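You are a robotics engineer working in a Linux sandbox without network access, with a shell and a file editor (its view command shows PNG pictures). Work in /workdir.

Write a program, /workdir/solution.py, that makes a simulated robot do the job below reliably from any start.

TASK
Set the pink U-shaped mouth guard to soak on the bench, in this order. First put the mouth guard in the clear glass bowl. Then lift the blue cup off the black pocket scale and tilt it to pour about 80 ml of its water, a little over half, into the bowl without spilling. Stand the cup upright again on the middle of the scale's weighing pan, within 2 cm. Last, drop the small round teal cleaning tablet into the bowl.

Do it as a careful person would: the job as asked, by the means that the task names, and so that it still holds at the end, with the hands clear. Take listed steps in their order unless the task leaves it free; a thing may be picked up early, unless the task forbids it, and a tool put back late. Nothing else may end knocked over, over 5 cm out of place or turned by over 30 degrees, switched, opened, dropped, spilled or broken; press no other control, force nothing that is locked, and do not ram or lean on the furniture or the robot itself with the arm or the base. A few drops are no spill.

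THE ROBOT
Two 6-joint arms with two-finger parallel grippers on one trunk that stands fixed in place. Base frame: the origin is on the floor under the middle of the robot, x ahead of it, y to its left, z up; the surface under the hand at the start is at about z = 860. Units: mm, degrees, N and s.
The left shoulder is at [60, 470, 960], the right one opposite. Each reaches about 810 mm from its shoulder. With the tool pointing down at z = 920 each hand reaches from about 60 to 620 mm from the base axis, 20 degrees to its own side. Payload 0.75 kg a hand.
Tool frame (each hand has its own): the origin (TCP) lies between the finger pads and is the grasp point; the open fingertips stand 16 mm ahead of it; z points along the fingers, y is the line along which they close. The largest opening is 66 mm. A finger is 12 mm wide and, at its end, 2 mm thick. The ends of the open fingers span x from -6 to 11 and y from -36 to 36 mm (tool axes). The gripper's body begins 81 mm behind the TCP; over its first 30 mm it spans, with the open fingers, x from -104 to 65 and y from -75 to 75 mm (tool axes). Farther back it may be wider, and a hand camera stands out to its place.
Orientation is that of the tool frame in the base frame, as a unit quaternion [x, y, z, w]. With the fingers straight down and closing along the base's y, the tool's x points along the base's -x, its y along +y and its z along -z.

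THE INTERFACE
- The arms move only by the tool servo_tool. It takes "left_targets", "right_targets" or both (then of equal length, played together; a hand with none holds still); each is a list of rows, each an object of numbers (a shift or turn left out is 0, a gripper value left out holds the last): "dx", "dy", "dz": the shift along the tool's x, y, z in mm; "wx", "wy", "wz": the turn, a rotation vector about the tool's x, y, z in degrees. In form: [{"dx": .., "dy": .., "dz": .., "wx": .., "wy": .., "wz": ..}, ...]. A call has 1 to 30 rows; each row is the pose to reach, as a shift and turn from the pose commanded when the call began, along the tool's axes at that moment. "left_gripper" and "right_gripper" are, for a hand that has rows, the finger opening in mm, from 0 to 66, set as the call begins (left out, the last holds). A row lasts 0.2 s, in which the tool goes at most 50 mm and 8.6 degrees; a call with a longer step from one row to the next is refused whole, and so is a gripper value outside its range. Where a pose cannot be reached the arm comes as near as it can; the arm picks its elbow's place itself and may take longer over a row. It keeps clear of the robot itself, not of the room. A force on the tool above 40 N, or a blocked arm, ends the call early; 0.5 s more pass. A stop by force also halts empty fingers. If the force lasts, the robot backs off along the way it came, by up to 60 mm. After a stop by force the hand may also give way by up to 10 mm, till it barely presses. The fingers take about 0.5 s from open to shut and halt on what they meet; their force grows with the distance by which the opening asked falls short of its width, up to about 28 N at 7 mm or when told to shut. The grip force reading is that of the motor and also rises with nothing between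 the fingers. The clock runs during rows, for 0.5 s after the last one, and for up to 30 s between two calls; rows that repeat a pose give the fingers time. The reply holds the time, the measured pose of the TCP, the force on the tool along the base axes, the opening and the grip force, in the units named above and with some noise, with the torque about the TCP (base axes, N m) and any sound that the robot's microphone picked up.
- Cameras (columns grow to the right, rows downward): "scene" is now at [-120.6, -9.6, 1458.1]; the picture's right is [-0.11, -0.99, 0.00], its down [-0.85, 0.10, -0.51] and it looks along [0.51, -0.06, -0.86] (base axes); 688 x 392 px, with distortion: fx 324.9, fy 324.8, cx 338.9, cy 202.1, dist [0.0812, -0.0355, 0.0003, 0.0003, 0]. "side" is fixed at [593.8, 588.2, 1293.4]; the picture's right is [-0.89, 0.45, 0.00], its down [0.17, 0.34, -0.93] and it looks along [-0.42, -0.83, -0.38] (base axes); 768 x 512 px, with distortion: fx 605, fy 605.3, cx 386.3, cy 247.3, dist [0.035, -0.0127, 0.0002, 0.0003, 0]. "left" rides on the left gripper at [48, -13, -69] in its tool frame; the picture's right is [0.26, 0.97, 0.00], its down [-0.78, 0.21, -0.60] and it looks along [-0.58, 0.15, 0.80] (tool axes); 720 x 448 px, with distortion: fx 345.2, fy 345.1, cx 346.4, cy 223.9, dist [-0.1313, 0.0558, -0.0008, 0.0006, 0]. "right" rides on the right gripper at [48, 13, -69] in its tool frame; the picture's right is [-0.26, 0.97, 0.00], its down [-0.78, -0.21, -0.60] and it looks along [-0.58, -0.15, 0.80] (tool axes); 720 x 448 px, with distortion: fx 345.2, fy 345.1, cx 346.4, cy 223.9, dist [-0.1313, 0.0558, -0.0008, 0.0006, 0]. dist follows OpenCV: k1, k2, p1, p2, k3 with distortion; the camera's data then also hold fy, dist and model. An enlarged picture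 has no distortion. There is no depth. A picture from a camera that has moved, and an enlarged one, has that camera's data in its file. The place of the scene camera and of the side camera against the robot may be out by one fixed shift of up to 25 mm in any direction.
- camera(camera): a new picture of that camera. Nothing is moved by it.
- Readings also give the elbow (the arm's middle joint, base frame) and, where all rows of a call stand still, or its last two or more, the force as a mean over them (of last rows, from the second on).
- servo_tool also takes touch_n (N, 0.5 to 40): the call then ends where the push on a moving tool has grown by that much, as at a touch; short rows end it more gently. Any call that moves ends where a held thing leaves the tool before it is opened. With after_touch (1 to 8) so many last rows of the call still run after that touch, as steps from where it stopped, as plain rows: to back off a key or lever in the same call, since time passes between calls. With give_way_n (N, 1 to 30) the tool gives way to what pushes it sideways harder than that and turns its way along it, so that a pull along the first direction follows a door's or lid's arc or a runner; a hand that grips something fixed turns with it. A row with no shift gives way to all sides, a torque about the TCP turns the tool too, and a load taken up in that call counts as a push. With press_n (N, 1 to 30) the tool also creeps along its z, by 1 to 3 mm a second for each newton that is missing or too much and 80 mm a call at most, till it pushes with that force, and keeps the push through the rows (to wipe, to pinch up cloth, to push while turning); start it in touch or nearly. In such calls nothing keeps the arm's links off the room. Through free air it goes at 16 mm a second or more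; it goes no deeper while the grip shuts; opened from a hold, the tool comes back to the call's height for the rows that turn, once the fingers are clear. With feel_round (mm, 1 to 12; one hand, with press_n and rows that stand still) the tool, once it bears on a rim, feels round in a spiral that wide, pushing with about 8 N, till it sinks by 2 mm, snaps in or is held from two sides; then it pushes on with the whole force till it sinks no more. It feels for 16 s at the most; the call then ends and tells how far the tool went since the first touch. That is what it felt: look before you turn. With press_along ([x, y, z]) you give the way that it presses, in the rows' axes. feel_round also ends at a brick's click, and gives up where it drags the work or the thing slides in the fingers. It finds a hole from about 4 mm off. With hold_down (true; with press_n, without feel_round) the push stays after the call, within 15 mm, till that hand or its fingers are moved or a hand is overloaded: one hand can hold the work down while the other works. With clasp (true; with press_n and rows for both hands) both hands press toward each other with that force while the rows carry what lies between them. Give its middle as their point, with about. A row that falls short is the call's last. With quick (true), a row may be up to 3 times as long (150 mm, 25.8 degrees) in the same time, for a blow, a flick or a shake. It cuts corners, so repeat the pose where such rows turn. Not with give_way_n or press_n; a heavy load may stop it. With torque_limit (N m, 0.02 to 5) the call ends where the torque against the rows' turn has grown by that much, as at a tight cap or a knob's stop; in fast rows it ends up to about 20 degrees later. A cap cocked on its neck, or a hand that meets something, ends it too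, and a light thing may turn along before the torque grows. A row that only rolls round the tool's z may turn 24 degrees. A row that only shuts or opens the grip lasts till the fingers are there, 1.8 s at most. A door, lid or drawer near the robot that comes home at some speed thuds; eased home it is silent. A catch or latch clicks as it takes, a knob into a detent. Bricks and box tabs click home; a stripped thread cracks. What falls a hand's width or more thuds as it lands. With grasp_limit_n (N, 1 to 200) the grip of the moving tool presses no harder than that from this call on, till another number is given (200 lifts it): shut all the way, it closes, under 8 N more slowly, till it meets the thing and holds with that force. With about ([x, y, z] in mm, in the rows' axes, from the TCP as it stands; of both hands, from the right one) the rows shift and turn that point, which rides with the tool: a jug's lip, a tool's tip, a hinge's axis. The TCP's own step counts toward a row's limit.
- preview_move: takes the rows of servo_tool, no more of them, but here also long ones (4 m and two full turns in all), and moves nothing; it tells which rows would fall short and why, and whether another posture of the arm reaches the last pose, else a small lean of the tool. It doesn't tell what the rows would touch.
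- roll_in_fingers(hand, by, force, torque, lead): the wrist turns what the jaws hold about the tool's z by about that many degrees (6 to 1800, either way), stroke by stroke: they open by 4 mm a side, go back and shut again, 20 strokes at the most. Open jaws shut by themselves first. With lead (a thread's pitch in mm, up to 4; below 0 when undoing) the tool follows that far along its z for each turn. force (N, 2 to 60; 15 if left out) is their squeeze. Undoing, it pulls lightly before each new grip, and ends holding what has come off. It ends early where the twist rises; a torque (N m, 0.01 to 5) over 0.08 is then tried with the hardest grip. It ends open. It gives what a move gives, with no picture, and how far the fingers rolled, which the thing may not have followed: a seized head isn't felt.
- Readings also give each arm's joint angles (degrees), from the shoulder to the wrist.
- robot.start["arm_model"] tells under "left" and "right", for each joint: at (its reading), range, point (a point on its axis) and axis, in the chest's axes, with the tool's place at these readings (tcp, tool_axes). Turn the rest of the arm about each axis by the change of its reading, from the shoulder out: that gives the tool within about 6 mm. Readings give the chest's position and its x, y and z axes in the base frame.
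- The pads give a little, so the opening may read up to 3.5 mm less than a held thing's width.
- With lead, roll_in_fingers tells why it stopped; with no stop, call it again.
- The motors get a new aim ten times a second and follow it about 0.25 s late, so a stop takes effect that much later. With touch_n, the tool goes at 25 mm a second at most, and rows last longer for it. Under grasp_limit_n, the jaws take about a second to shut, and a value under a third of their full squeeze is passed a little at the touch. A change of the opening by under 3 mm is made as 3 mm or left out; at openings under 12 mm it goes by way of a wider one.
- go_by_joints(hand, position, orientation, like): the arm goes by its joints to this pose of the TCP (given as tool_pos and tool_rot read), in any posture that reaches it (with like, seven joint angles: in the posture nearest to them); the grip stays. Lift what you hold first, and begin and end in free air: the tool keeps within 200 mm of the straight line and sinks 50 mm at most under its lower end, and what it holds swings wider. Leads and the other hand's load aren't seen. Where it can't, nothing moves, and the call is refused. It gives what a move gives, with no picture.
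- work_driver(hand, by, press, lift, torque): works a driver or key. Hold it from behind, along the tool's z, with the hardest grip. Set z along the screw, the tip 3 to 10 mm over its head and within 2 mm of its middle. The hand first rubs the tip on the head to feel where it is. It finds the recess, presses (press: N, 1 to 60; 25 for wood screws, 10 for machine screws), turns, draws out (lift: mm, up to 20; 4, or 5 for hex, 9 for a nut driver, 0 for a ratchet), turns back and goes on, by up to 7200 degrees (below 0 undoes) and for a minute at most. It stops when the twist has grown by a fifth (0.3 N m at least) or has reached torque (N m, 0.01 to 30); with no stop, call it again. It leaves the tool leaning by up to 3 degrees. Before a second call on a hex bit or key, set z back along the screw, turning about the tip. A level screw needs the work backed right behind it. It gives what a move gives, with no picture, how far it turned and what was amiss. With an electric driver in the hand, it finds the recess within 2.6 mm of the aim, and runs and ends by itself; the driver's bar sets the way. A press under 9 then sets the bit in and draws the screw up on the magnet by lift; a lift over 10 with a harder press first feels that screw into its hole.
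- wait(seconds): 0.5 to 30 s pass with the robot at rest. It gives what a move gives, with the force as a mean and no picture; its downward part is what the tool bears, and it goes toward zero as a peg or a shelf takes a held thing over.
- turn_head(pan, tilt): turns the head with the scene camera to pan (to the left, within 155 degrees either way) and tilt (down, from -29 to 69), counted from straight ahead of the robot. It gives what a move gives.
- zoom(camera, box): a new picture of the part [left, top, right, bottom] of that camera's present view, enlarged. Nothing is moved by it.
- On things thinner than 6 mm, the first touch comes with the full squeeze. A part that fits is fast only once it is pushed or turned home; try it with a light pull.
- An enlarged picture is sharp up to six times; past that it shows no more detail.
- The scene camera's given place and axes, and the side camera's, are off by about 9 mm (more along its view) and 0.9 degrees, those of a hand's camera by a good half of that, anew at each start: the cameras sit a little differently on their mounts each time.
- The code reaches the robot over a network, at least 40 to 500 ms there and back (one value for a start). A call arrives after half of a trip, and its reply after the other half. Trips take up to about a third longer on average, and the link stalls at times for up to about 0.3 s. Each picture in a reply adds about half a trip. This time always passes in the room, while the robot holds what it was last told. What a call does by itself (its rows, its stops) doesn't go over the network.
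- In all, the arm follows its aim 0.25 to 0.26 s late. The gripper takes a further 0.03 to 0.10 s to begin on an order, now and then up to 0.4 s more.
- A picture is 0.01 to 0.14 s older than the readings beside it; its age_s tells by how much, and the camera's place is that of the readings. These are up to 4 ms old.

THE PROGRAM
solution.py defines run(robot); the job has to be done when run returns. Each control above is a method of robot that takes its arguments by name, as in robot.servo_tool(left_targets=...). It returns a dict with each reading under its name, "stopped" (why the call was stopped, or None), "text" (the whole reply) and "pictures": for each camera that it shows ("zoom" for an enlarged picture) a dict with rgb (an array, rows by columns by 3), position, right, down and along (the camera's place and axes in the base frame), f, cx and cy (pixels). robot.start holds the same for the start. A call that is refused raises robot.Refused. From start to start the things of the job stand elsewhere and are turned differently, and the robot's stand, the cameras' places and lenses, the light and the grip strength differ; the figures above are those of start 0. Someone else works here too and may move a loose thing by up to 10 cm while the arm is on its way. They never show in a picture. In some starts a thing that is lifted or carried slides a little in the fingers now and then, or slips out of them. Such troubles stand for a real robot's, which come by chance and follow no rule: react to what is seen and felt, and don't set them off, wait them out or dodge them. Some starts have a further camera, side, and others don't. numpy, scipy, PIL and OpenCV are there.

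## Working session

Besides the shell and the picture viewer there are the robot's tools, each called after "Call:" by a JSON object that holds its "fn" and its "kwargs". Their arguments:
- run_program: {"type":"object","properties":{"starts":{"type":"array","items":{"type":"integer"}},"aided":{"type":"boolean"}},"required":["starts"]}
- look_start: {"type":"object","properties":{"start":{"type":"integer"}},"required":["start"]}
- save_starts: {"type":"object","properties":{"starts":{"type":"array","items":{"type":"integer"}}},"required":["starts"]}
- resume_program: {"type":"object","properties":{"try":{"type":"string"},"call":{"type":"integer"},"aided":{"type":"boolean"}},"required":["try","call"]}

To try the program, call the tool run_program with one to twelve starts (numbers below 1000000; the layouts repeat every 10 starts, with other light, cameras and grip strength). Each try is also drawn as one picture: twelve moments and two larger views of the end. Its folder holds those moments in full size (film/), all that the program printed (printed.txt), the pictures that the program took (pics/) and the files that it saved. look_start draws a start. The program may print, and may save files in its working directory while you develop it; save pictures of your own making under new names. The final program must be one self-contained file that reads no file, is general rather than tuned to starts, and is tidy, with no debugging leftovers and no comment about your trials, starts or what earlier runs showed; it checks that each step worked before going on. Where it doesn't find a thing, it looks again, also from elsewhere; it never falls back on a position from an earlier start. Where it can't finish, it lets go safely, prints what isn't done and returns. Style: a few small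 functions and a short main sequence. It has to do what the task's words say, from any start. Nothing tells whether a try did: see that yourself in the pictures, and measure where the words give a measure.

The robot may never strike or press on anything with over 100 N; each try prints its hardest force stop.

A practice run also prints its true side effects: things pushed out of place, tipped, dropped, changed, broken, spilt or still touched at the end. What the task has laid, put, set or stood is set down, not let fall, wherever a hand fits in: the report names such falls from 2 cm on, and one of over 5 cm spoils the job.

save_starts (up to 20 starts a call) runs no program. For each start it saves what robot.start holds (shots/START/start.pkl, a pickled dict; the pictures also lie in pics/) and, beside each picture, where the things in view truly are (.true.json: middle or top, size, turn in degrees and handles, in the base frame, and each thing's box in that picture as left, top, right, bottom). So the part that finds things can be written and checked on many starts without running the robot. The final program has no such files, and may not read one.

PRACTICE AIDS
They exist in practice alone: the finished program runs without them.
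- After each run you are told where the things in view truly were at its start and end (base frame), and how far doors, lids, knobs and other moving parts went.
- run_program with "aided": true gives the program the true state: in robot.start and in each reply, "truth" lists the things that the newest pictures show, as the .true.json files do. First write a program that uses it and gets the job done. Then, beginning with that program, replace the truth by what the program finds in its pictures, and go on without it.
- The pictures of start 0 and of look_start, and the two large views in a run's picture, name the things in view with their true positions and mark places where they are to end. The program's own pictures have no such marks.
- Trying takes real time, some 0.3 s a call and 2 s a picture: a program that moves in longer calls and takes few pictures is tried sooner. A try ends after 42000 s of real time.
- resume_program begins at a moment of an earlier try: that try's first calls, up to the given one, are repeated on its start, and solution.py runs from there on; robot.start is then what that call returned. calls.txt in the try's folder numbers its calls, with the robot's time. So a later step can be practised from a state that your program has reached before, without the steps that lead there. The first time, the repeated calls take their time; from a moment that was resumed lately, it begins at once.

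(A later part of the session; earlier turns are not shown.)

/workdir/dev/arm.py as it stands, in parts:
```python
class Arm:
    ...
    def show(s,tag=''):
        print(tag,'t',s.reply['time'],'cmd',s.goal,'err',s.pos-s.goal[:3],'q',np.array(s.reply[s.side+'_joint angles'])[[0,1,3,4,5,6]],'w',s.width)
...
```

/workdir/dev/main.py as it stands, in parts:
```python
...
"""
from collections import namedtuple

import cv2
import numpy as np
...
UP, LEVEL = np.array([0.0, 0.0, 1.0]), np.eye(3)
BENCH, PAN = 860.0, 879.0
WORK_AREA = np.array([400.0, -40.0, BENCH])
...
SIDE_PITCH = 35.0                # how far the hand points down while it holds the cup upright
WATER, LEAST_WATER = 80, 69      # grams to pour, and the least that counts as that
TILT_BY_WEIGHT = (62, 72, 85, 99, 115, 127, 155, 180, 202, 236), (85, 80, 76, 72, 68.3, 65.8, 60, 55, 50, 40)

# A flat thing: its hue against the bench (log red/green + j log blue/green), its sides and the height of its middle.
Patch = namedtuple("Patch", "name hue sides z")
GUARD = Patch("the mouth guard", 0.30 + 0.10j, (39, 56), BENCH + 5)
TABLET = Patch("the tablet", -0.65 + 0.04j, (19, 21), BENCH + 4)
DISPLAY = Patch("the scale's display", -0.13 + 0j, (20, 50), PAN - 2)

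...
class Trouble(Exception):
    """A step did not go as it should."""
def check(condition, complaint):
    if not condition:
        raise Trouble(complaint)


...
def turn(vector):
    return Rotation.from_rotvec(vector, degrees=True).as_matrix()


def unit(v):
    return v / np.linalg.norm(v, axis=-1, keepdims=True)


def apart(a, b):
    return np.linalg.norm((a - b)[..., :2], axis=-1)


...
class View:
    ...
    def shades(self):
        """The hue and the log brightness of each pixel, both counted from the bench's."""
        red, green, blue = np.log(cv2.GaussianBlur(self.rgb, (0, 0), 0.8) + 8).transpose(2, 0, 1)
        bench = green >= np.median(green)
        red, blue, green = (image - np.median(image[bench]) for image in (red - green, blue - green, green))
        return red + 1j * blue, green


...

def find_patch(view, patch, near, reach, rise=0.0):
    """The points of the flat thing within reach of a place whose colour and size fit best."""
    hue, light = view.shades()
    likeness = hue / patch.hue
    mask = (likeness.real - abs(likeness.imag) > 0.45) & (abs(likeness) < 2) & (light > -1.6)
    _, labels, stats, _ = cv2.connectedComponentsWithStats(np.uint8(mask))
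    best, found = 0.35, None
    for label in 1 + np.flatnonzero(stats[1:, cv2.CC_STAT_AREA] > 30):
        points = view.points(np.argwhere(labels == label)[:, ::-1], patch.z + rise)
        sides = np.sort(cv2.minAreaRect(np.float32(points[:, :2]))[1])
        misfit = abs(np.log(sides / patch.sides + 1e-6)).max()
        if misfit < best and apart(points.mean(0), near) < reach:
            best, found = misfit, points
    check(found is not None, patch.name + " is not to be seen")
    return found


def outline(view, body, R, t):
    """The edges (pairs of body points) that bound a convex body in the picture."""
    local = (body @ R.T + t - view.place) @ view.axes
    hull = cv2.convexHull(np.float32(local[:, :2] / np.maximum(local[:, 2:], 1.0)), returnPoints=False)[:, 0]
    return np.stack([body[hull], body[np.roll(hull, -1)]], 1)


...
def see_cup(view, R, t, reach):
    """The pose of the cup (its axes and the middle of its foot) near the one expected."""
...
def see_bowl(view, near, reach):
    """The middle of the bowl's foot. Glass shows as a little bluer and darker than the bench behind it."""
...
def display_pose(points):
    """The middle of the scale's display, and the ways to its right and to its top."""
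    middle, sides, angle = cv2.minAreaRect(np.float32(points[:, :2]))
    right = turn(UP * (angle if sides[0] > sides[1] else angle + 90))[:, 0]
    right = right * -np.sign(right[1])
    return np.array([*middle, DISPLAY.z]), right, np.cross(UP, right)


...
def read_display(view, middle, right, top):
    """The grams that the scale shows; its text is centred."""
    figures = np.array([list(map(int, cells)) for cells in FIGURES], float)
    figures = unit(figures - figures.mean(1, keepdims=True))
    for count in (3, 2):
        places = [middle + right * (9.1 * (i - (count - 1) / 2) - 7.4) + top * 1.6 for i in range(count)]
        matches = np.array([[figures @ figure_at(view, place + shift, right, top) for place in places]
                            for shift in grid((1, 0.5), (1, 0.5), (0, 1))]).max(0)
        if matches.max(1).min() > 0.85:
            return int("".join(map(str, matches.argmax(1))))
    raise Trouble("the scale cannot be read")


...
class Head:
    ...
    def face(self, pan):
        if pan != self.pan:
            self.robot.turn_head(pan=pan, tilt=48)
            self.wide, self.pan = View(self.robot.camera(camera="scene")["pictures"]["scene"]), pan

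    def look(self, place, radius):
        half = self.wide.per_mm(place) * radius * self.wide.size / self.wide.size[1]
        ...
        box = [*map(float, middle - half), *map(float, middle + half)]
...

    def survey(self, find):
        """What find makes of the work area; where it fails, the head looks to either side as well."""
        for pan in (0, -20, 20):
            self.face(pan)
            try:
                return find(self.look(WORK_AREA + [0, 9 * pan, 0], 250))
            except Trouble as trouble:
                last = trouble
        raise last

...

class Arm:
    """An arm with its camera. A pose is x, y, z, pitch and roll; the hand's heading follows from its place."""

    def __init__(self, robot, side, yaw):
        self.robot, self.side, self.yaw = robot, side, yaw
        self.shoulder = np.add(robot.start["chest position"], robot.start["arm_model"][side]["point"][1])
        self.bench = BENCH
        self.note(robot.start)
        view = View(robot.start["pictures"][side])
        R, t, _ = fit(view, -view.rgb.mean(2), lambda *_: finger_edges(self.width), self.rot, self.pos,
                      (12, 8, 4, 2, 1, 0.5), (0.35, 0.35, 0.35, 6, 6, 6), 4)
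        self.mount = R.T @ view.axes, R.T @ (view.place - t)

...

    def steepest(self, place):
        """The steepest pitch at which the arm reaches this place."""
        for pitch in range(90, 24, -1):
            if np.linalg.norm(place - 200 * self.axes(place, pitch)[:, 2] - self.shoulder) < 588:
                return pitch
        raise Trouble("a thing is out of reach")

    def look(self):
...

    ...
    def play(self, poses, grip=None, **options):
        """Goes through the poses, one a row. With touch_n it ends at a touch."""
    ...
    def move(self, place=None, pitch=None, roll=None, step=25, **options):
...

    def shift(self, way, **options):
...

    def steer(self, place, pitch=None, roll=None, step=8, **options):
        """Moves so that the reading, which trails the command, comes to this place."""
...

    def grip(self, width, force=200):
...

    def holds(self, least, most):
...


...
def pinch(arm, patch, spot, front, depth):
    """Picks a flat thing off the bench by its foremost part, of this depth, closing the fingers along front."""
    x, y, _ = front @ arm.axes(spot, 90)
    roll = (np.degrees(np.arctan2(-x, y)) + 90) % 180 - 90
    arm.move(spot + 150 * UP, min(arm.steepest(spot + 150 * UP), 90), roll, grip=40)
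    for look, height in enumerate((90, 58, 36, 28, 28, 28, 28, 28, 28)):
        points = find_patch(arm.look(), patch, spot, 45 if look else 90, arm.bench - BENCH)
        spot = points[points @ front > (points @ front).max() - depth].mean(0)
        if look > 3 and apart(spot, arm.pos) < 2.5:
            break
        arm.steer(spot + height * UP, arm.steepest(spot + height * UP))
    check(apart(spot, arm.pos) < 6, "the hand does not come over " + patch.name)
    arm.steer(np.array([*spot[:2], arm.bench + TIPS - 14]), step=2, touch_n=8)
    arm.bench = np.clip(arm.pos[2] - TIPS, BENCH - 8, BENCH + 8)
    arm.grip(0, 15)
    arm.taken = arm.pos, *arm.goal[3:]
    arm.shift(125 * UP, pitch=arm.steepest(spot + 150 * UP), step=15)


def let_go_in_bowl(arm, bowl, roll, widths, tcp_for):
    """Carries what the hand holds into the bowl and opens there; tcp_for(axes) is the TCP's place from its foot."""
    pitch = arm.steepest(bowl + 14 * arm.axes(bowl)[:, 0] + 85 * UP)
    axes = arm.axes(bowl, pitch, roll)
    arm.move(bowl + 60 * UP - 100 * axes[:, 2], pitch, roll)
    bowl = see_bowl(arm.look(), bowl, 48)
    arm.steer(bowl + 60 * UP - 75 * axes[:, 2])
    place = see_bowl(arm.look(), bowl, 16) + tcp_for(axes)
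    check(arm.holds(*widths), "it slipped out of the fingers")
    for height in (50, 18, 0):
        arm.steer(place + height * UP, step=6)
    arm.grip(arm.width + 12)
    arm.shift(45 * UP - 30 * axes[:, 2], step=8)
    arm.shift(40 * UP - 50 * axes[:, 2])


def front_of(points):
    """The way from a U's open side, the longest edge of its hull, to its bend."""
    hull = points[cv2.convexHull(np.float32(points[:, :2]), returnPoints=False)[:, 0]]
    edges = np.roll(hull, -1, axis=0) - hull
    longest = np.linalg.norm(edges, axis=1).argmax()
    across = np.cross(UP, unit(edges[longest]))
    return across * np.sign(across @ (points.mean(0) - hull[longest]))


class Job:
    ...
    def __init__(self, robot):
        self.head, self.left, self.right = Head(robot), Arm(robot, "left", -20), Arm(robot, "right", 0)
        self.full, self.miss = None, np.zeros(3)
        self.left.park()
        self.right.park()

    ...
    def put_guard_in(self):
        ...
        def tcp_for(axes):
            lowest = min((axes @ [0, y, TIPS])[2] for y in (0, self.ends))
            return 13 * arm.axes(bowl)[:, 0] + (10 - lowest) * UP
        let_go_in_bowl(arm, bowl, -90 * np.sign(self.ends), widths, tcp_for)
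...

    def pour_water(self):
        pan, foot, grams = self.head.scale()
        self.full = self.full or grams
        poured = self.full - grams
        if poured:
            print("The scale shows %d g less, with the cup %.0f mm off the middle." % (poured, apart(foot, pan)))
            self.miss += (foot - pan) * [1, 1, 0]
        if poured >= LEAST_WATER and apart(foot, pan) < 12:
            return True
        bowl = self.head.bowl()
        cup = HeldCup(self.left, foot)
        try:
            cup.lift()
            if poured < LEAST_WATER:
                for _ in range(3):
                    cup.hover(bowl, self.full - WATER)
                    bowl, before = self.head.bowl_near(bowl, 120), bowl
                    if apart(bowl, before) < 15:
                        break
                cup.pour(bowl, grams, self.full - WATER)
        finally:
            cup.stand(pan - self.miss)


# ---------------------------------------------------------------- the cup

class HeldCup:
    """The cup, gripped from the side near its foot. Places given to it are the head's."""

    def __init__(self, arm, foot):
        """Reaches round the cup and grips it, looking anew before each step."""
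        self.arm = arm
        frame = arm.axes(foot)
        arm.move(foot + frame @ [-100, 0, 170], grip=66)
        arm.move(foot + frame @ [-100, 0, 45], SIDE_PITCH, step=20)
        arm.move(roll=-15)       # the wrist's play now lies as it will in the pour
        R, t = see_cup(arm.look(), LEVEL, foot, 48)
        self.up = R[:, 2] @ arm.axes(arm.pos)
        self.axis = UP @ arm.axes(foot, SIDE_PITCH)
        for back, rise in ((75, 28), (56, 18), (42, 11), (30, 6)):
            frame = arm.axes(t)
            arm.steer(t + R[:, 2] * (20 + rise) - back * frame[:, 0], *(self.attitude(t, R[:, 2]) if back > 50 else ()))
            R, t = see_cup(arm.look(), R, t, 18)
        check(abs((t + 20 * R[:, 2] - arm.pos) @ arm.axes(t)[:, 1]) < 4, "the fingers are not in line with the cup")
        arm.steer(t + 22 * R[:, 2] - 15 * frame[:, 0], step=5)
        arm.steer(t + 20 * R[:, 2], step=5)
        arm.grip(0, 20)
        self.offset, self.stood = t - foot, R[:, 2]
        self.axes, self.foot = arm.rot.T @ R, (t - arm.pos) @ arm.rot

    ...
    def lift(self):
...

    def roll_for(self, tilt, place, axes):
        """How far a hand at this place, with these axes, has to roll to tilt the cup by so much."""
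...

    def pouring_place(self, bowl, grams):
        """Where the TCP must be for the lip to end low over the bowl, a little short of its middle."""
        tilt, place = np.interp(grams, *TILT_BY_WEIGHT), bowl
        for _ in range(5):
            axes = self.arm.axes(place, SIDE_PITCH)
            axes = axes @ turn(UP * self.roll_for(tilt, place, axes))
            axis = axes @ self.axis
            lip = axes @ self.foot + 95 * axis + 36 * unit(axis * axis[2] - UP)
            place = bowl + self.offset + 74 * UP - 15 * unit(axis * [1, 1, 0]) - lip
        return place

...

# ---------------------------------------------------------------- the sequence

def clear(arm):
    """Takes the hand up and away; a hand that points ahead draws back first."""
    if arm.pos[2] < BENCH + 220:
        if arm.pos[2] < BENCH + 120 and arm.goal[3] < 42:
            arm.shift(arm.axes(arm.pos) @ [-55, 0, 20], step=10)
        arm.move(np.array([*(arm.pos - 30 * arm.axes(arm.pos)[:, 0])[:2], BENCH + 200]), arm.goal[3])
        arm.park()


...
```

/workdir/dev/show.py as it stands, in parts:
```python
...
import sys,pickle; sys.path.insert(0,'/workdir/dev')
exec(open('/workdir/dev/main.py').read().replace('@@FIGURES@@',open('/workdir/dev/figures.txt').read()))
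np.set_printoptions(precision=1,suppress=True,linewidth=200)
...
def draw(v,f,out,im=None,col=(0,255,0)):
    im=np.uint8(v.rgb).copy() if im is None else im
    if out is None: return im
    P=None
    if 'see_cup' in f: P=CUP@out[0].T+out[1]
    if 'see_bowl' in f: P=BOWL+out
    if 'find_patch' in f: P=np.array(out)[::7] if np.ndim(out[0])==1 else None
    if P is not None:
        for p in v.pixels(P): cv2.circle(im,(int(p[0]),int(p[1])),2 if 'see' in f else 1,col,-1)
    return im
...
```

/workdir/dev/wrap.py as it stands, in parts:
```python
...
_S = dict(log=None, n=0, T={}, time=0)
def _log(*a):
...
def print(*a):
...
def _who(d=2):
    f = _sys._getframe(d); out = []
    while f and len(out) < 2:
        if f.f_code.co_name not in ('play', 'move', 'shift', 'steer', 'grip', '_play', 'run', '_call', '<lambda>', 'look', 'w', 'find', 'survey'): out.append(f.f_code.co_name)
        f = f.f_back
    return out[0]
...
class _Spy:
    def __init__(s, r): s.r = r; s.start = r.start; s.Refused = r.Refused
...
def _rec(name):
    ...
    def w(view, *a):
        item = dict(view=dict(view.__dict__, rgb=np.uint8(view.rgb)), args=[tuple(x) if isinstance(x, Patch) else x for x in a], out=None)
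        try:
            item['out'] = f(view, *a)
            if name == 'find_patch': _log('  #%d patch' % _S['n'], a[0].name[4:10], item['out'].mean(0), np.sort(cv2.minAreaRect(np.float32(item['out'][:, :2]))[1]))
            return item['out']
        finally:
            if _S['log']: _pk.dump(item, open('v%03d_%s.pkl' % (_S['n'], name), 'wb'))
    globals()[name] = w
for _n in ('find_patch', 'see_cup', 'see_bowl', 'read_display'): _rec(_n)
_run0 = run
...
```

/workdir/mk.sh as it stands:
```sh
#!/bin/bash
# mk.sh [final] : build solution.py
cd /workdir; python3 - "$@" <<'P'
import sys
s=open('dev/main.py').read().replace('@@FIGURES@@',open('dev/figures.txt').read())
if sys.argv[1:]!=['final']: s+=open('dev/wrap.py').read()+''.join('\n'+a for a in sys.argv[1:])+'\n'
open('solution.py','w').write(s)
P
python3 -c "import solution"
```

View /tmp/m.png

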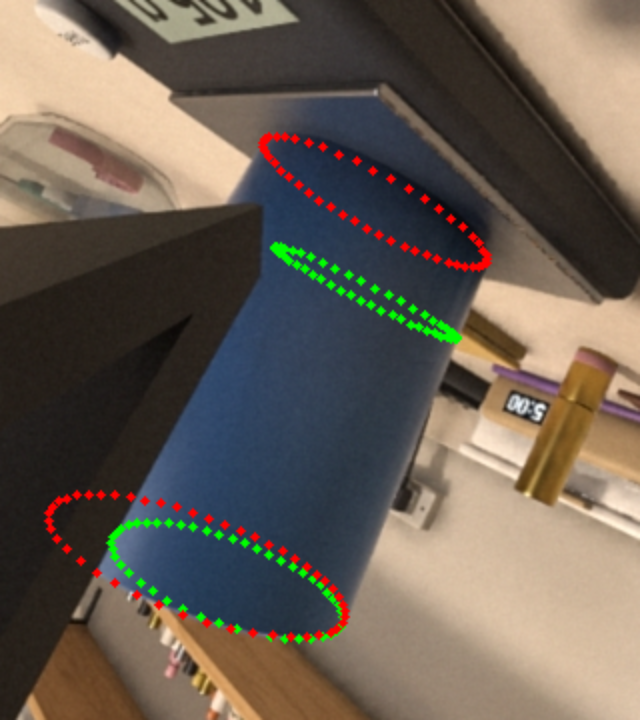

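```bash
cd /workdir && python3 - <<'E'
s=open('dev/main.py').read()
def rep(a,b,n=1):
    global s
    assert s.count(a)>=1,a
    s=s.replace(a,b)
rep('''from collections import namedtuple
''','''from collections import namedtuple
from contextlib import suppress
''')
rep('''# A flat thing: its hue against the bench (log red/green + j log blue/green), its sides and the height of its middle.
Patch = namedtuple("Patch", "name hue sides z")
GUARD = Patch("the mouth guard", 0.30 + 0.10j, (39, 56), BENCH + 5)
TABLET = Patch("the tablet", -0.65 + 0.04j, (19, 21), BENCH + 4)
DISPLAY = Patch("the scale's display", -0.13 + 0j, (20, 50), PAN - 2)''','''# A flat thing: its hue against the bench (log red/green + j log blue/green), its size (width, length and
# the root of its area) and the height of its middle.
Patch = namedtuple("Patch", "name hue size z")
GUARD = Patch("the mouth guard", 0.30 + 0.10j, (39, 56, 33), BENCH + 5)
TABLET = Patch("the tablet", -0.65 + 0.04j, (19, 21, 19), BENCH + 4)
DISPLAY = Patch("the scale's display", -0.13 + 0j, (21, 50, 31), PAN - 2)''')
a=s.index('def find_patch('); b=s.index('def outline(')
s=s[:a]+'''def find_patches(view, patch, near, reach, rise=0.0):
    """The points of each thing within reach of a place whose colour and size fit, the likeliest first."""
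    hue, light = view.shades()
    likeness = hue / patch.hue
    mask = (likeness.real - abs(likeness.imag) > 0.45) & (abs(likeness) < 2) & (light > -1.6)
    _, labels, stats, middles = cv2.connectedComponentsWithStats(np.uint8(mask))
    found = []
    for label in 1 + np.flatnonzero(stats[1:, cv2.CC_STAT_AREA] > 30):
        points = view.points(np.argwhere(labels == label)[:, ::-1], patch.z + rise)
        pixel = np.diff(view.points(middles[label] + [[1, 0], [0, 0], [0, 1]], patch.z + rise), axis=0)
        size = *sorted(cv2.minAreaRect(np.float32(points[:, :2]))[1]), (len(points) * abs(np.cross(*pixel)[2])) ** 0.5
        misfit, way = abs(np.log(np.divide(size, patch.size) + 1e-6)).max(), apart(points.mean(0), near)
        if misfit < 0.35 and way < reach:
            found.append((misfit + 0.3 * (way / reach) ** 2, points))
    return [points for _, points in sorted(found, key=lambda item: item[0])]


def find_patch(view, patch, near, reach, rise=0.0):
    found = find_patches(view, patch, near, reach, rise)
    check(found, patch.name + " is not to be seen")
    return found[0]


'''+s[b:]
rep("for count in (3, 2):","for count in (3, 2, 1):")
a=s.index('    def survey('); b=s.index('class Arm:')
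s=s[:a]+'''    def survey(self, name, guess, confirm):
        """The first guess from a wide picture that a closer look confirms. The head looks to either side if need be."""
        for pan in (0, -20, 20):
            self.face(pan)
            with suppress(Trouble):
                for near in guess(self.look(WORK_AREA + [0, 9 * pan, 0], 250)):
                    with suppress(Trouble):
                        return confirm(near)
        raise Trouble(name + " is not to be seen")

    def patch(self, patch, then=lambda view, points: points):
        def confirm(points):
            view = self.look(points.mean(0), 78)
            return then(view, find_patch(view, patch, points.mean(0), 30))
        return self.survey(patch.name, lambda view: find_patches(view, patch, WORK_AREA, 430), confirm)

    def bowl_near(self, near, reach=24):
        return see_bowl(self.look(near + 25 * UP, 75 + 0.7 * reach), near, reach)

    def bowl(self):
        return self.survey("the bowl", lambda view: [see_bowl(view, WORK_AREA, 300)], self.bowl_near)

    def scale(self):
        """The middle of the weighing pan, the cup's foot and the grams shown."""
        def read(view, points):
            middle, right, top = display_pose(points)
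            grams, pan = read_display(view, middle, right, top), middle + 14.5 * right + 64.4 * top + 2 * UP
            return pan, see_cup(self.look(pan + 45 * UP, 100), LEVEL, pan, 48)[1], grams
        return self.patch(DISPLAY, read)


'''+s[b:]
rep('''    def steepest(self, place):
        """The steepest pitch at which the arm reaches this place."""
        for pitch in range(90, 24, -1):''','''    def steepest(self, place, most=90):
        """The steepest pitch at which the arm reaches this place without being stretched out."""
        for pitch in range(most, 11, -1):''')
rep("min(arm.steepest(spot + 150 * UP), 90)","arm.steepest(spot + 150 * UP)")
a=s.index('def let_go_in_bowl('); b=s.index('def front_of(')
s=s[:a]+'''def let_go_in_bowl(arm, bowl, roll, widths, tcp_for):
    """Carries what the hand holds into the bowl and opens there; tcp_for(axes) is the TCP's place from its foot."""
    pitch = arm.steepest(bowl + 20 * arm.axes(bowl)[:, 0] + 85 * UP)
    axes = arm.axes(bowl, pitch, roll)
    arm.move(bowl + 60 * UP - 100 * axes[:, 2], pitch, roll)
    bowl = see_bowl(arm.look(), bowl, 48)
    for back in (65, 28):
        arm.steer(bowl + 60 * UP - back * axes[:, 2])
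        bowl = see_bowl(arm.look(), bowl, 16)
    check(arm.holds(*widths), "it slipped out of the fingers")
    for height in (40, 15, 0):
        arm.steer(bowl + tcp_for(axes) + height * UP, step=6)
    arm.grip(arm.width + 10)
    arm.shift(45 * UP - 30 * axes[:, 2], step=8)
    arm.shift(40 * UP - 50 * axes[:, 2])


'''+s[b:]
rep("return 13 * arm.axes(bowl)[:, 0] + (10 - lowest) * UP","return 9 * arm.axes(bowl)[:, 0] + 8 * axes[:, 2] * [1, 1, 0] + (10 - lowest) * UP")
rep("self.full, self.miss = None, np.zeros(3)","self.full, self.miss, self.cup = None, np.zeros(3), None")
a=s.index('    def pour_water('); b=s.index('# ---------------------------------------------------------------- the cup')
s=s[:a]+'''    def pour_water(self):
        if self.left.cup:
            return self.left.cup.stand()
        pan, foot, grams = self.head.scale()
        self.full = self.full or grams
        poured = self.full - grams
        if poured:
            print("The scale shows %d g less, with the cup %.0f mm off the middle." % (poured, apart(foot, pan)))
            self.miss += (foot - pan) * [1, 1, 0]
        if poured >= LEAST_WATER and apart(foot, pan) < 12:
            return True
        bowl = self.head.bowl()
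        cup = HeldCup(self.left, foot, pan - self.miss)
        cup.lift()
        if poured < LEAST_WATER:
            for _ in range(3):
                cup.hover(bowl, self.full - WATER)
                bowl, before = self.head.bowl_near(bowl, 120), bowl
                if apart(bowl, before) < 15:
                    break
            cup.pour(bowl, grams, self.full - WATER)
        cup.stand()


'''+s[b:]
rep("self.full, self.miss, self.cup = None, np.zeros(3), None","self.full, self.miss = None, np.zeros(3)")
rep("self.bench = BENCH\n","self.bench, self.cup = BENCH, None\n")
a=s.index('    def __init__(self, arm, foot):'); b=s.index('        check(abs((t + 20')
s=s[:a]+'''    def __init__(self, arm, foot, pan):
        """Reaches round the cup and grips it, looking anew before each step."""
        self.arm = arm
        frame = arm.axes(foot)
        arm.move(foot + frame @ [-100, 0, 200], grip=66)
        arm.move(foot + frame @ [-105, 0, 140], SIDE_PITCH + 7, step=20)
        R, t = see_cup(arm.look(), LEVEL, foot, 48)
        arm.steer(t + frame @ [-95, 0, 50], SIDE_PITCH, 12, step=15)
        arm.move(roll=0)       # the wrist's play now lies as it will in the pour
        R, t = see_cup(arm.look(), R, t, 18)
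        self.up = R[:, 2] @ arm.axes(arm.pos)
        self.axis = UP @ arm.axes(foot, SIDE_PITCH)
        for back, rise in ((72, 22), (55, 15), (42, 10), (30, 6)):
            frame = arm.axes(t)
            arm.steer(t + R[:, 2] * (20 + rise) - back * frame[:, 0], *(self.attitude(t, R[:, 2]) if back > 50 else ()))
            R, t = see_cup(arm.look(), R, t, 18)
'''+s[b:]
rep('''        self.offset, self.stood = t - foot, R[:, 2]
''','''        arm.cup, self.offset, self.pan, self.stood = self, t - foot, pan + t - foot, R[:, 2]
''')
a=s.index('    def pouring_place('); b=s.index('# ---------------------------------------------------------------- the sequence')
s=s[:a]+'''    def pouring_pose(self, bowl, grams):
        """The place and pitch that bring the lip low over the bowl, a little short of its middle.

        Far out the hand has to lie flatter, and then keeps higher, so that the gripper's body clears the rim."""
        tilt, place, pitch = np.interp(grams, *TILT_BY_WEIGHT), bowl, SIDE_PITCH
        for _ in range(6):
            axes = self.arm.axes(place, pitch)
            axes = axes @ turn(UP * self.roll_for(tilt, place, axes))
            axis = axes @ self.axis
            lip = axes @ self.foot + 95 * axis + 36 * unit(axis * axis[2] - UP)
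            place = bowl + self.offset + (74 + 1.5 * max(30 - pitch, 0)) * UP - 15 * unit(axis * [1, 1, 0]) - lip
            pitch = self.arm.steepest(place, SIDE_PITCH)
        return place, pitch

    def carry(self, place, roll=0, step=15):
        self.arm.move(place, self.arm.steepest(place - 15 * UP, SIDE_PITCH), roll, step)

    def hover(self, bowl, grams):
        self.carry(self.pouring_pose(bowl, grams)[0] + 100 * UP)

    def pour(self, bowl, grams, wanted):
        """Tilts briskly, since a trickle would run down the cup's wall, till the cup weighs what is wanted."""
        arm = self.arm
        self.look()
        place, pitch = self.pouring_pose(bowl, wanted)
        ready = self.roll_for(min(np.interp(grams, *TILT_BY_WEIGHT) - 14, 50), place, arm.axes(place, pitch))
        self.carry(place + 45 * UP, step=10)
        arm.move(place + 25 * UP, pitch, ready)
        self.look()
        arm.steer(self.pouring_pose(bowl, wanted)[0])
        rolls = ready + self.roll_for(np.interp(wanted, *TILT_BY_WEIGHT), arm.pos, arm.rot) * np.linspace(0, 1, 6)
        arm.play([np.array([*arm.goal[:4], roll]) for roll in (*rolls[1:], *[rolls[-1]] * 5, *rolls[::-1])])

    def stand(self):
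        """Stands the cup on the pan, lets go and draws the hand back level, so that it can't take the cup along."""
        arm = self.arm
        if apart(arm.pos, self.pan) > 40 or arm.pos[2] > self.pan[2] + 60:
            for above in (110, 135):
                self.carry(np.array([*arm.goal[:2], max(arm.goal[2], self.pan[2] + above)]), step=10)
            self.carry(self.pan + 135 * UP)
            self.look()
            attitude = self.attitude(self.pan, self.stood)
            place = self.pan - arm.axes(self.pan, *attitude) @ self.foot
            arm.move(place + 32 * UP, *attitude, step=10)
            for height in (12, 3, -2):
                arm.steer(place + height * UP, step=4)
        arm.grip(66)
        arm.cup = None
        arm.shift(arm.axes(self.pan) @ [-50, 0, 8], step=5)


'''+s[b:]
rep("    if arm.pos[2] < BENCH + 220:\n","    if arm.pos[2] < BENCH + 220 and not arm.cup:\n")
open('dev/main.py','w').write(s)
w=open('dev/wrap.py').read()
w=w.replace("""            if name == 'find_patch': _log('  #%d patch' % _S['n'], a[0].name[4:10], item['out'].mean(0), np.sort(cv2.minAreaRect(np.float32(item['out'][:, :2]))[1]))
""","""            if name == 'find_patches': _log('  #%d patch' % _S['n'], a[0].name[4:10], *[x for o in item['out'] for x in (o.mean(0)[:2], np.sort(cv2.minAreaRect(np.float32(o[:, :2]))[1]))])
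            if name == 'read_display': _log('  grams', item['out'])
""").replace("('find_patch', 'see_cup'","('find_patches', 'see_cup'").replace("'find', 'survey'","'find', 'survey', 'carry', 'confirm'")
open('dev/wrap.py','w').write(w)
w=open('dev/show.py').read()
w=w.replace("if 'find_patch' in f: P=np.array(out)[::7] if np.ndim(out[0])==1 else None","if 'find_patches' in f: P=np.array(out[0])[::7] if out else None")
open('dev/show.py','w').write(w)
E
./mk.sh
```

```text
(no output)
```

Call:
{"fn": "run_program", "kwargs": {"starts": [2,1], "aided": true}}

```text
start 2: the program crashed; ended at 76 s after 72 calls; force stops 0; side effects: rinse cup is still touched; picture: runs/013_start2/film.png
truly, at the start (base frame, mm): mouth guard middle [246.0, -172.0, 865.0], turned -150.0 degrees; glass blending bowl middle [393.0, -142.0, 885.0], turned 46.0 degrees; rinse cup middle [376.0, 159.0, 927.0], turned -90.0 degrees; pocket scale pan top [376.0, 159.0, 879.0], turned -90.0 degrees; cleaning tablet middle [316.0, -249.0, 864.0], turned -151.0 degrees; tare button middle [312.0, 125.0, 879.0], slid to -0.0 (shut 0.0, open 3.0); pocket scale middle [356.0, 159.0, 869.0], turned -90.0 degrees; battery test button middle [531.0, -289.0, 883.0], slid to -0.0 (shut 0.0, open 3.0); lipstick cap middle [546.0, 117.0, 910.0], turned -90.0 degrees; lipstick middle [546.0, 117.0, 893.0], turned -90.0 degrees; battery tester middle [564.0, -268.0, 877.0], turned -90.0 degrees; bronzer compact lid middle [546.0, 17.0, 872.0], turned to -0.0 degrees (shut 0.0, open 120.0); sunday morning lid middle [515.0, -383.0, 884.0], turned to -0.0 degrees (shut 0.0, open 110.0); bronzer compact middle [546.0, 17.0, 864.0], turned -90.0 degrees; monday morning lid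 middle [515.0, -409.0, 884.0], turned to -0.0 degrees (shut 0.0, open 110.0); aa battery middle [624.0, -170.0, 866.0], turned -90.0 degrees
truly, at the end (base frame, mm): mouth guard middle [392.0, -146.0, 870.0], turned 134.0 degrees; glass blending bowl middle [393.0, -142.0, 885.0], turned 46.0 degrees; rinse cup middle [382.0, 156.0, 1039.0], turned -90.0 degrees; pocket scale pan top [374.0, 161.0, 879.0], turned -90.0 degrees; cleaning tablet middle [316.0, -249.0, 864.0], turned -151.0 degrees; pocket scale middle [354.0, 161.0, 869.0], turned -90.0 degrees; tare button middle [310.0, 127.0, 879.0], slid to -0.0 (shut 0.0, open 3.0); lipstick cap middle [546.0, 117.0, 910.0], turned -90.0 degrees; lipstick middle [546.0, 117.0, 893.0], turned -90.0 degrees; bronzer compact lid middle [546.0, 17.0, 872.0], turned to -0.0 degrees (shut 0.0, open 120.0); bronzer compact middle [546.0, 17.0, 864.0], turned -90.0 degrees; bangle middle [538.0, 335.0, 867.0], turned -90.0 degrees; comb middle [622.0, 177.0, 862.0], turned 0.0 degrees; jewelry dish middle [538.0, 357.0, 868.0], turned -90.0 degrees; toothbrush middle [651.0, 56.0, 868.0], turned 0.0 degrees; silver ring middle [520.0, 398.0, 867.0], turned -90.0 degrees
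truly, parts that move: tare button slides from 0 (shut) to 3 (open) mm: -0 at the start, -0 to -0 on the way, -0 at the end; battery test button slides from 0 (shut) to 3 (open) mm: -0 at the start, -0 to -0 on the way, -0 at the end; bronzer compact lid turns from 0 (shut) to 120 (open) degrees: -0 at the start, -0 to -0 on the way, -0 at the end; sunday morning lid turns from 0 (shut) to 110 (open) degrees: -0 at the start, -0 to -0 on the way, -0 at the end; monday morning lid turns from 0 (shut) to 110 (open) degrees: -0 at the start, -0 to -0 on the way, -0 at the end; wednesday morning lid turns from 0 (shut) to 110 (open) degrees: -0 at the start, -0 to -0 on the way, -0 at the end; thursday morning lid turns from 0 (shut) to 110 (open) degrees: -0 at the start, -0 to -0 on the way, -0 at the end; tuesday morning lid turns from 0 (shut) to 110 (open) degrees: -0 at the start, -0 to -0 on the way, -0 at the end
Traceback (most recent call last):
  File "solution.py", line 696, in run
    try: _run0(_Spy(robot))
         ~~~~~^^^^^^^^^^^^^
  File "solution.py", line 629, in run
    if step():
       ~~~~^^
  File "solution.py", line 501, in pour_water
    cup.hover(bowl, self.full - WATER)
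    ~~~~~~~~~^^^^^^^^^^^^^^^^^^^^^^^^^
  File "solution.py", line 578, in hover
    self.carry(self.pouring_pose(bowl, grams)[0] + 100 * UP)
               ~~~~~~~~~~~~~~~~~^^^^^^^^^^^^^
  File "solution.py", line 571, in pouring_pose
    pitch = self.arm.steepest(place, SIDE_PITCH)
  File "solution.py", line 333, in steepest
    for pitch in range(most, 11, -1):
                 ~~~~~^^^^^^^^^^^^^^
TypeError: 'float' object cannot be interpreted as an integer

start 1: the program crashed; ended at 59 s after 46 calls; force stops 0; side effects: mouth guard is still touched; picture: runs/013_start1/film.png
truly, at the start (base frame, mm): mouth guard middle [395.0, -142.0, 865.0], turned 158.0 degrees; glass blending bowl middle [491.0, 72.0, 885.0], turned 76.0 degrees; rinse cup middle [478.0, 217.0, 927.0], turned -94.0 degrees; pocket scale pan top [478.0, 217.0, 879.0], turned -94.0 degrees; cleaning tablet middle [492.0, -259.0, 864.0], turned 76.0 degrees; tare button middle [412.0, 187.0, 879.0], slid to -0.0 (shut 0.0, open 3.0); pocket scale middle [458.0, 218.0, 869.0], turned -94.0 degrees; lipstick cap middle [645.0, 165.0, 910.0], turned -94.0 degrees; battery test button middle [605.0, -240.0, 883.0], slid to -0.0 (shut 0.0, open 3.0); bronzer compact lid middle [638.0, 65.0, 872.0], turned to -0.0 degrees (shut 0.0, open 120.0); lipstick middle [645.0, 165.0, 893.0], turned -94.0 degrees
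truly, at the end (base frame, mm): mouth guard middle [427.0, 3.0, 1025.0], turned 143.0 degrees; glass blending bowl middle [515.0, 111.0, 885.0], turned 81.0 degrees; rinse cup middle [478.0, 217.0, 927.0], turned -94.0 degrees; pocket scale pan top [478.0, 217.0, 879.0], turned -94.0 degrees; cleaning tablet middle [492.0, -259.0, 864.0], turned 76.0 degrees; tare button middle [412.0, 187.0, 879.0], slid to -0.0 (shut 0.0, open 3.0); bronzer compact lid middle [638.0, 65.0, 872.0], turned to -0.0 degrees (shut 0.0, open 120.0); pocket scale middle [458.0, 218.0, 869.0], turned -94.0 degrees; bronzer compact middle [638.0, 65.0, 864.0], turned -94.0 degrees; lipstick cap middle [645.0, 165.0, 910.0], turned -94.0 degrees; lipstick middle [645.0, 165.0, 893.0], turned -94.0 degrees; battery test button middle [605.0, -240.0, 883.0], slid to -0.0 (shut 0.0, open 3.0); top middle bench drawer middle [497.0, 15.0, 713.0], slid to 0.0 (shut 0.0, open 359.0); aa battery middle [709.0, -67.0, 866.0], turned -94.0 degrees; aa battery middle [707.0, -97.0, 866.0], turned -94.0 degrees; battery tester middle [638.0, -220.0, 877.0], turned -94.0 degrees
truly, parts that move: tare button slides from 0 (shut) to 3 (open) mm: -0 at the start, -0 to -0 on the way, -0 at the end; battery test button slides from 0 (shut) to 3 (open) mm: -0 at the start, -0 to -0 on the way, -0 at the end; bronzer compact lid turns from 0 (shut) to 120 (open) degrees: -0 at the start, -0 to -0 on the way, -0 at the end; saturday morning lid turns from 0 (shut) to 110 (open) degrees: -0 at the start, -0 to -0 on the way, -0 at the end; friday morning lid turns from 0 (shut) to 110 (open) degrees: -0 at the start, -0 to -0 on the way, -0 at the end; thursday morning lid turns from 0 (shut) to 110 (open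) degrees: -0 at the start, -0 to -0 on the way, -0 at the end; wednesday morning lid turns from 0 (shut) to 110 (open) degrees: -0 at the start, -0 to -0 on the way, -0 at the end; tuesday morning lid turns from 0 (shut) to 110 (open) degrees: -0 at the start, -0 to -0 on the way, -0 at the end
Trouble in putting the mouth guard in the bowl: the bowl is not to be seen.
Trouble in putting the mouth guard in the bowl: the bowl is not to be seen.
Traceback (most recent call last):
  File "solution.py", line 696, in run
    try: _run0(_Spy(robot))
         ~~~~~^^^^^^^^^^^^^
  File "solution.py", line 634, in run
    clear(job.right)
    ~~~~~^^^^^^^^^^^
  File "solution.py", line 619, in clear
    arm.park()
    ~~~~~~~~^^
  File "solution.py", line 347, in park
    self.note(self.robot.go_by_joints(hand=self.side, position=place.tolist(), like=[0, 0, 0, 80, 0, 100, 0],
              ~~~~~~~~~~~~~~~~~~~~~~~^^^^^^^^^^^^^^^^^^^^^^^^^^^^^^^^^^^^^^^^^^^^^^^^^^^^^^^^^^^^^^^^^^^^^^^^
  File "solution.py", line 660, in _call
    r = getattr(s.r, k)(**kw); _S['n'] += 1; _S['last'] = r; _S['time'] = r.get('time', _S['time'])
Refused: it found no way there; nothing moved
```

```bash
cd /workdir && sed -n '8,200p' runs/013_start1/log.txt | cut -c1-150; echo; sed -n '/#6[01] /,/Trace/p' runs/013_start2/log.txt | cut -c1-150
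```

```text
  #5 patch scale' [434.1 249.1] [24.6 54. ]
  #6 patch scale' [433.6 248.2] [21.6 51.7]
  grams 195
  #7 fit see_cup [499.4 231.3 880.7] axis [-1.3 -0.9 57.3] q 0.97
  #8 fit see_bowl [528.2  86.  845.4] axis [ 5.  -1.4 57.1] q 0.71
  #9 fit see_bowl [526.6  85.5 846.5] axis [ 5.5 -0.5 57. ] q 0.57
  #11 patch mouth  [ 418.3 -132. ] [38.2 62. ]
  #12 patch mouth  [ 417.7 -132.6] [39.7 63.3]
#13 r pinch pos [ 421.8 -124.6 1008.2] att [90. 66.] lag [0.4 3.2 6.8] w 39.9 F [-17. -17.  -9.]
  #14 patch mouth  [ 400.5 -153.5] [39.3 56.9]
#15 r pinch pos [ 405.8 -139.8  940.9] att [90. 66.] lag [ 0.5  0.6 20.9] w 39.9 F [16. 16.  0.]
  #16 patch mouth  [ 399.6 -148.4] [39.7 57.8]
#17 r pinch pos [ 406.5 -138.7  932.1] att [90. 66.] lag [-0.6  1.9 11.8] w 39.9 F [11. 10.  3.]
  #18 patch mouth  [ 399.3 -147.9] [40.1 58. ]
#19 r pinch pos [ 404.5 -136.7  911.1] att [90. 66.] lag [0.2 1.8 1.7] w 39.9 F [3. 3. 6.]
  #20 patch mouth  [ 398.4 -145.9] [40.4 58.7]
#21 r pinch pos [ 405.2 -134.2  893.2] att [90. 66.] lag [-0.2  0.9  1.5] w 39.9 F [3. 2. 6.]
  #22 patch mouth  [ 398.  -144.2] [41.1 59.5]
   STOPPED stopped in row 12 (right hand): the force on the tool changed by as much as was asked; the commanded pose now 
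#23 r pinch pos [ 405.7 -133.9  874.7] att [90.3 66.1] lag [0. 0. 0.] w 40.6 F [5. 5. 4.]
#24 r pinch pos [ 406.  -133.7  874.8] att [90.3 66.1] lag [-0.3 -0.2 -0.1] w 13.3 F [6. 6. 2.]
      true g [ 393. -141.  974.] tilt 1 #25
#25 r pinch pos [ 404.7 -133.4  983.9] att [90.  66.1] lag [ 1.  -0.5 15.8] w 12.9 F [-0.  0. -9.]
      true g [476.  18. 963.] tilt 58 #27
#27 r let_go_in_bowl pos [474.3  19.2 970.5] att [34. 90.] lag [-1.   2.8 -8.1] w 13.3 F [-1. -3.  5.]
  #28 fit see_bowl [488.8  70.9 843.8] axis [-0.6  2.4 57.2] q 0.47
      true g [459.  31. 935.] tilt 59 #29
#29 r let_go_in_bowl pos [456.5  31.8 942.4] att [34. 90.] lag [ -3.4   0.6 -10.3] w 13.3 F [2. 3. 6.]
  #30 fit see_bowl [490.6  74.4 842.3] axis [-2.3  0.5 57.3] q 0.38
      true g [475.  53. 910.] tilt 57 #31
      true b [510. 102. 885.] tilt 0 #31
#31 r let_go_in_bowl pos [473.4  54.6 916.8] att [34. 90.] lag [-1.1  2.6 -9.1] w 13.3 F [-12. -16.   4.]
  #32 fit see_bowl [498.7  69.9 828.8] axis [-0.2  0.2 57.3] q 0.03
>> Trouble in putting the mouth guard in the bowl: the bowl is not to be seen.
      true g [441.  11. 905.] tilt 55 #33
#33 r clear pos [439.9  12.9 912. ] att [34. 90.] lag [-1.7  1.1 15.7] w 13.3 F [12. 15. -6.]
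      true g [ 419.  -11. 1035.] tilt 55 #34
#34 r clear pos [ 420.6   -9.7 1041.6] att [34. 90.] lag [ 0.8 -1.  18.4] w 13.3 F [-1.  0. -8.]
      true g [ 304. -480. 1134.] tilt 2 #35
  #36 fit see_bowl [543.7 117.  849.1] axis [ 4.3  2.2 57.1] q 0.63
  #37 fit see_bowl [541.5 115.5 851. ] axis [ 4.6  3.  57. ] q 0.53
      true g [449. -67. 962.] tilt 58 #39
      true g [486.  34. 924.] tilt 73 #40
#40 r let_go_in_bowl pos [479.4  37.3 929. ] att [17. 90.] lag [ 1.3  4.3 11.2] w 12.9 F [ -9. -13.   4.]
  #41 fit see_bowl [511.3 115.5 838.9] axis [-0.2  1.9 57.3] q 0.23
      true g [480.  65. 914.] tilt 73 #42
      true b [515. 111. 885.] tilt 0 #42
#42 r let_go_in_bowl pos [473.   67.3 918.8] att [17. 90.] lag [ 0.2  4.5 10.3] w 12.9 F [-11. -16.   3.]
  #43 fit see_bowl [515.8 128.7 838.4] axis [-0.5  0.7 57.3] q 0.17
>> Trouble in putting the mouth guard in the bowl: the bowl is not to be seen.
      true g [447.  24. 915.] tilt 71 #44
#44 r clear pos [440.8  26.8 920. ] att [17. 90.] lag [-1.1  1.4 29.1] w 12.9 F [11. 14. -7.]
      true g [ 427.    3. 1025.] tilt 71 #45
#45 r clear pos [ 422.1    5.5 1030.1] att [17. 90.] lag [ 0.5 -2.5 29.9] w 12.9 F [ 1.  3. -7.]
Traceback (most recent call last):
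  File "solution.py", line 696, in run
    try: _run0(_Spy(robot))
         ~~~~~^^^^^^^^^^^^^
  File "solution.py", line 634, in run
    clear(job.right)
    ~~~~~^^^^^^^^^^^
  File "solution.py", line 619, in clear
    arm.park()
    ~~~~~~~~^^
  File "solution.py", line 347, in park
    self.note(self.robot.go_by_joints(hand=self.side, position=place.tolist(), like=[0, 0, 0, 80, 0, 100, 0],
              ~~~~~~~~~~~~~~~~~~~~~~~^^^^^^^^^^^^^^^^^^^^^^^^^^^^^^^^^^^^^^^^^^^^^^^^^^^^^^^^^^^^^^^^^^^^^^^^
  File "solution.py", line 660, in _call
    r = getattr(s.r, k)(**kw); _S['n'] += 1; _S['last'] = r; _S['time'] = r.get('time', _S['time'])
Refused: it found no way there; nothing moved


#60 l __init__ pos [355.7 199.  922.9] att [32.8  2.1] lag [ 2.6 -4.5  7.7] w 66.0 F [-9.  6.  3.]
  #61 fit see_cup [381.3 147.7 888.6] axis [-2.8  1.7 57.2] q 0.86
#62 l __init__ pos [362.4 185.8 919.3] att [32.8  2.1] lag [ 2.4 -3.7  7. ] w 66.0 F [-9.  7.  2.]
  #63 fit see_cup [381.8 148.6 888.3] axis [-2.9  1.8 57.2] q 0.76
#64 l __init__ pos [367.8 176.3 913.8] att [32.8  2.1] lag [ 2.4 -3.4  7.4] w 66.0 F [-10.   8.   3.]
  #65 fit see_cup [384.2 146.9 876.8] axis [-2.9  1.9 57.2] q 0.56
#66 l __init__ pos [378.1 160.2 903. ] att [32.8  2.1] lag [ 1.  -2.4  3.2] w 66.0 F [-8.  6.  8.]
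#67 l __init__ pos [384.2 145.  902.6] att [32.8  2.1] lag [-0.1  0.1 -2.7] w 66.0 F [-8.  6.  9.]
#68 l __init__ pos [384.4 144.9 902.6] att [32.8  2.1] lag [-0.3  0.2 -2.7] w 56.8 F [-10.   5.  10.]
      true c [ 382.  156. 1039.] tilt 2 #70
      true p [374. 161. 879.] tilt  #70
#70 l lift pos [ 385.8  146.2 1007.6] att [32.8  2.1] lag [-1.7 -1.1 27.3] w 56.8 F [  0.  -2. -11.]
  #72 fit see_cup [382.9 150.8 992.6] axis [-0.   0.9 57.3] q 0.38
Traceback (most recent call last):
```

View /workdir/runs/013_start1/film.png

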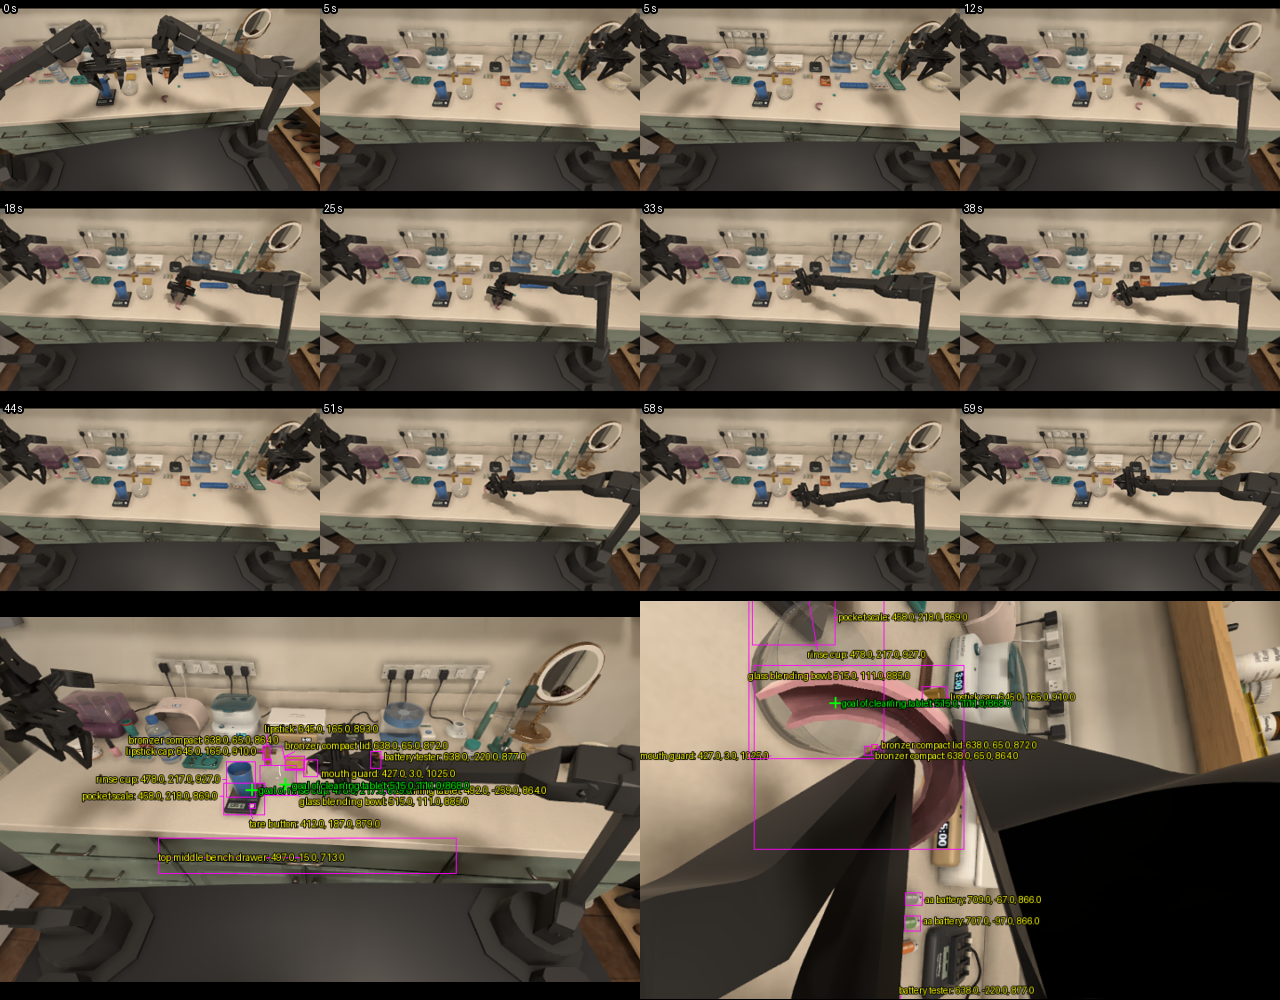

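```bash
cd /workdir/runs; python3 ../dev/show.py 3 480 013_start1/v008_see_bowl.pkl 013_start1/v009_see_bowl.pkl 013_start1/v028_see_bowl.pkl 013_start1/v030_see_bowl.pkl $(ls 013_start2/v0[56]*_see_cup.pkl | tail -6 | sed -n '1p;2p;5p;6p') 013_start2/v072_see_cup.pkl; grep -h 'see_bowl' 013_start2/log.txt
```

```text
  #8 fit see_bowl [ 408.8 -156.4  853.3] axis [-1.8 -0.5 57.3] q 0.77
  #9 fit see_bowl [ 404.  -155.7  857.8] axis [-1.4  0.2 57.3] q 0.62
  #28 fit see_bowl [ 404.1 -138.4  856.6] axis [-1.3 -0.1 57.3] q 0.43
  #30 fit see_bowl [ 402.1 -136.9  856.2] axis [-2.   0.2 57.3] q 0.39
  #32 fit see_bowl [ 399.4 -136.2  856.6] axis [-3.3  1.1 57.2] q 0.48
  #42 fit see_bowl [ 408.4 -156.3  853.9] axis [-1.2 -0.7 57.3] q 0.77
  #43 fit see_bowl [ 405.  -156.1  856.7] axis [-1.7  0.3 57.3] q 0.65
  #50 fit see_bowl [ 411.8 -156.7  850.7] axis [-1.6 -2.3 57.2] q 0.76
  #51 fit see_bowl [ 403.8 -155.7  857.9] axis [-1.3  0.3 57.3] q 0.64
```

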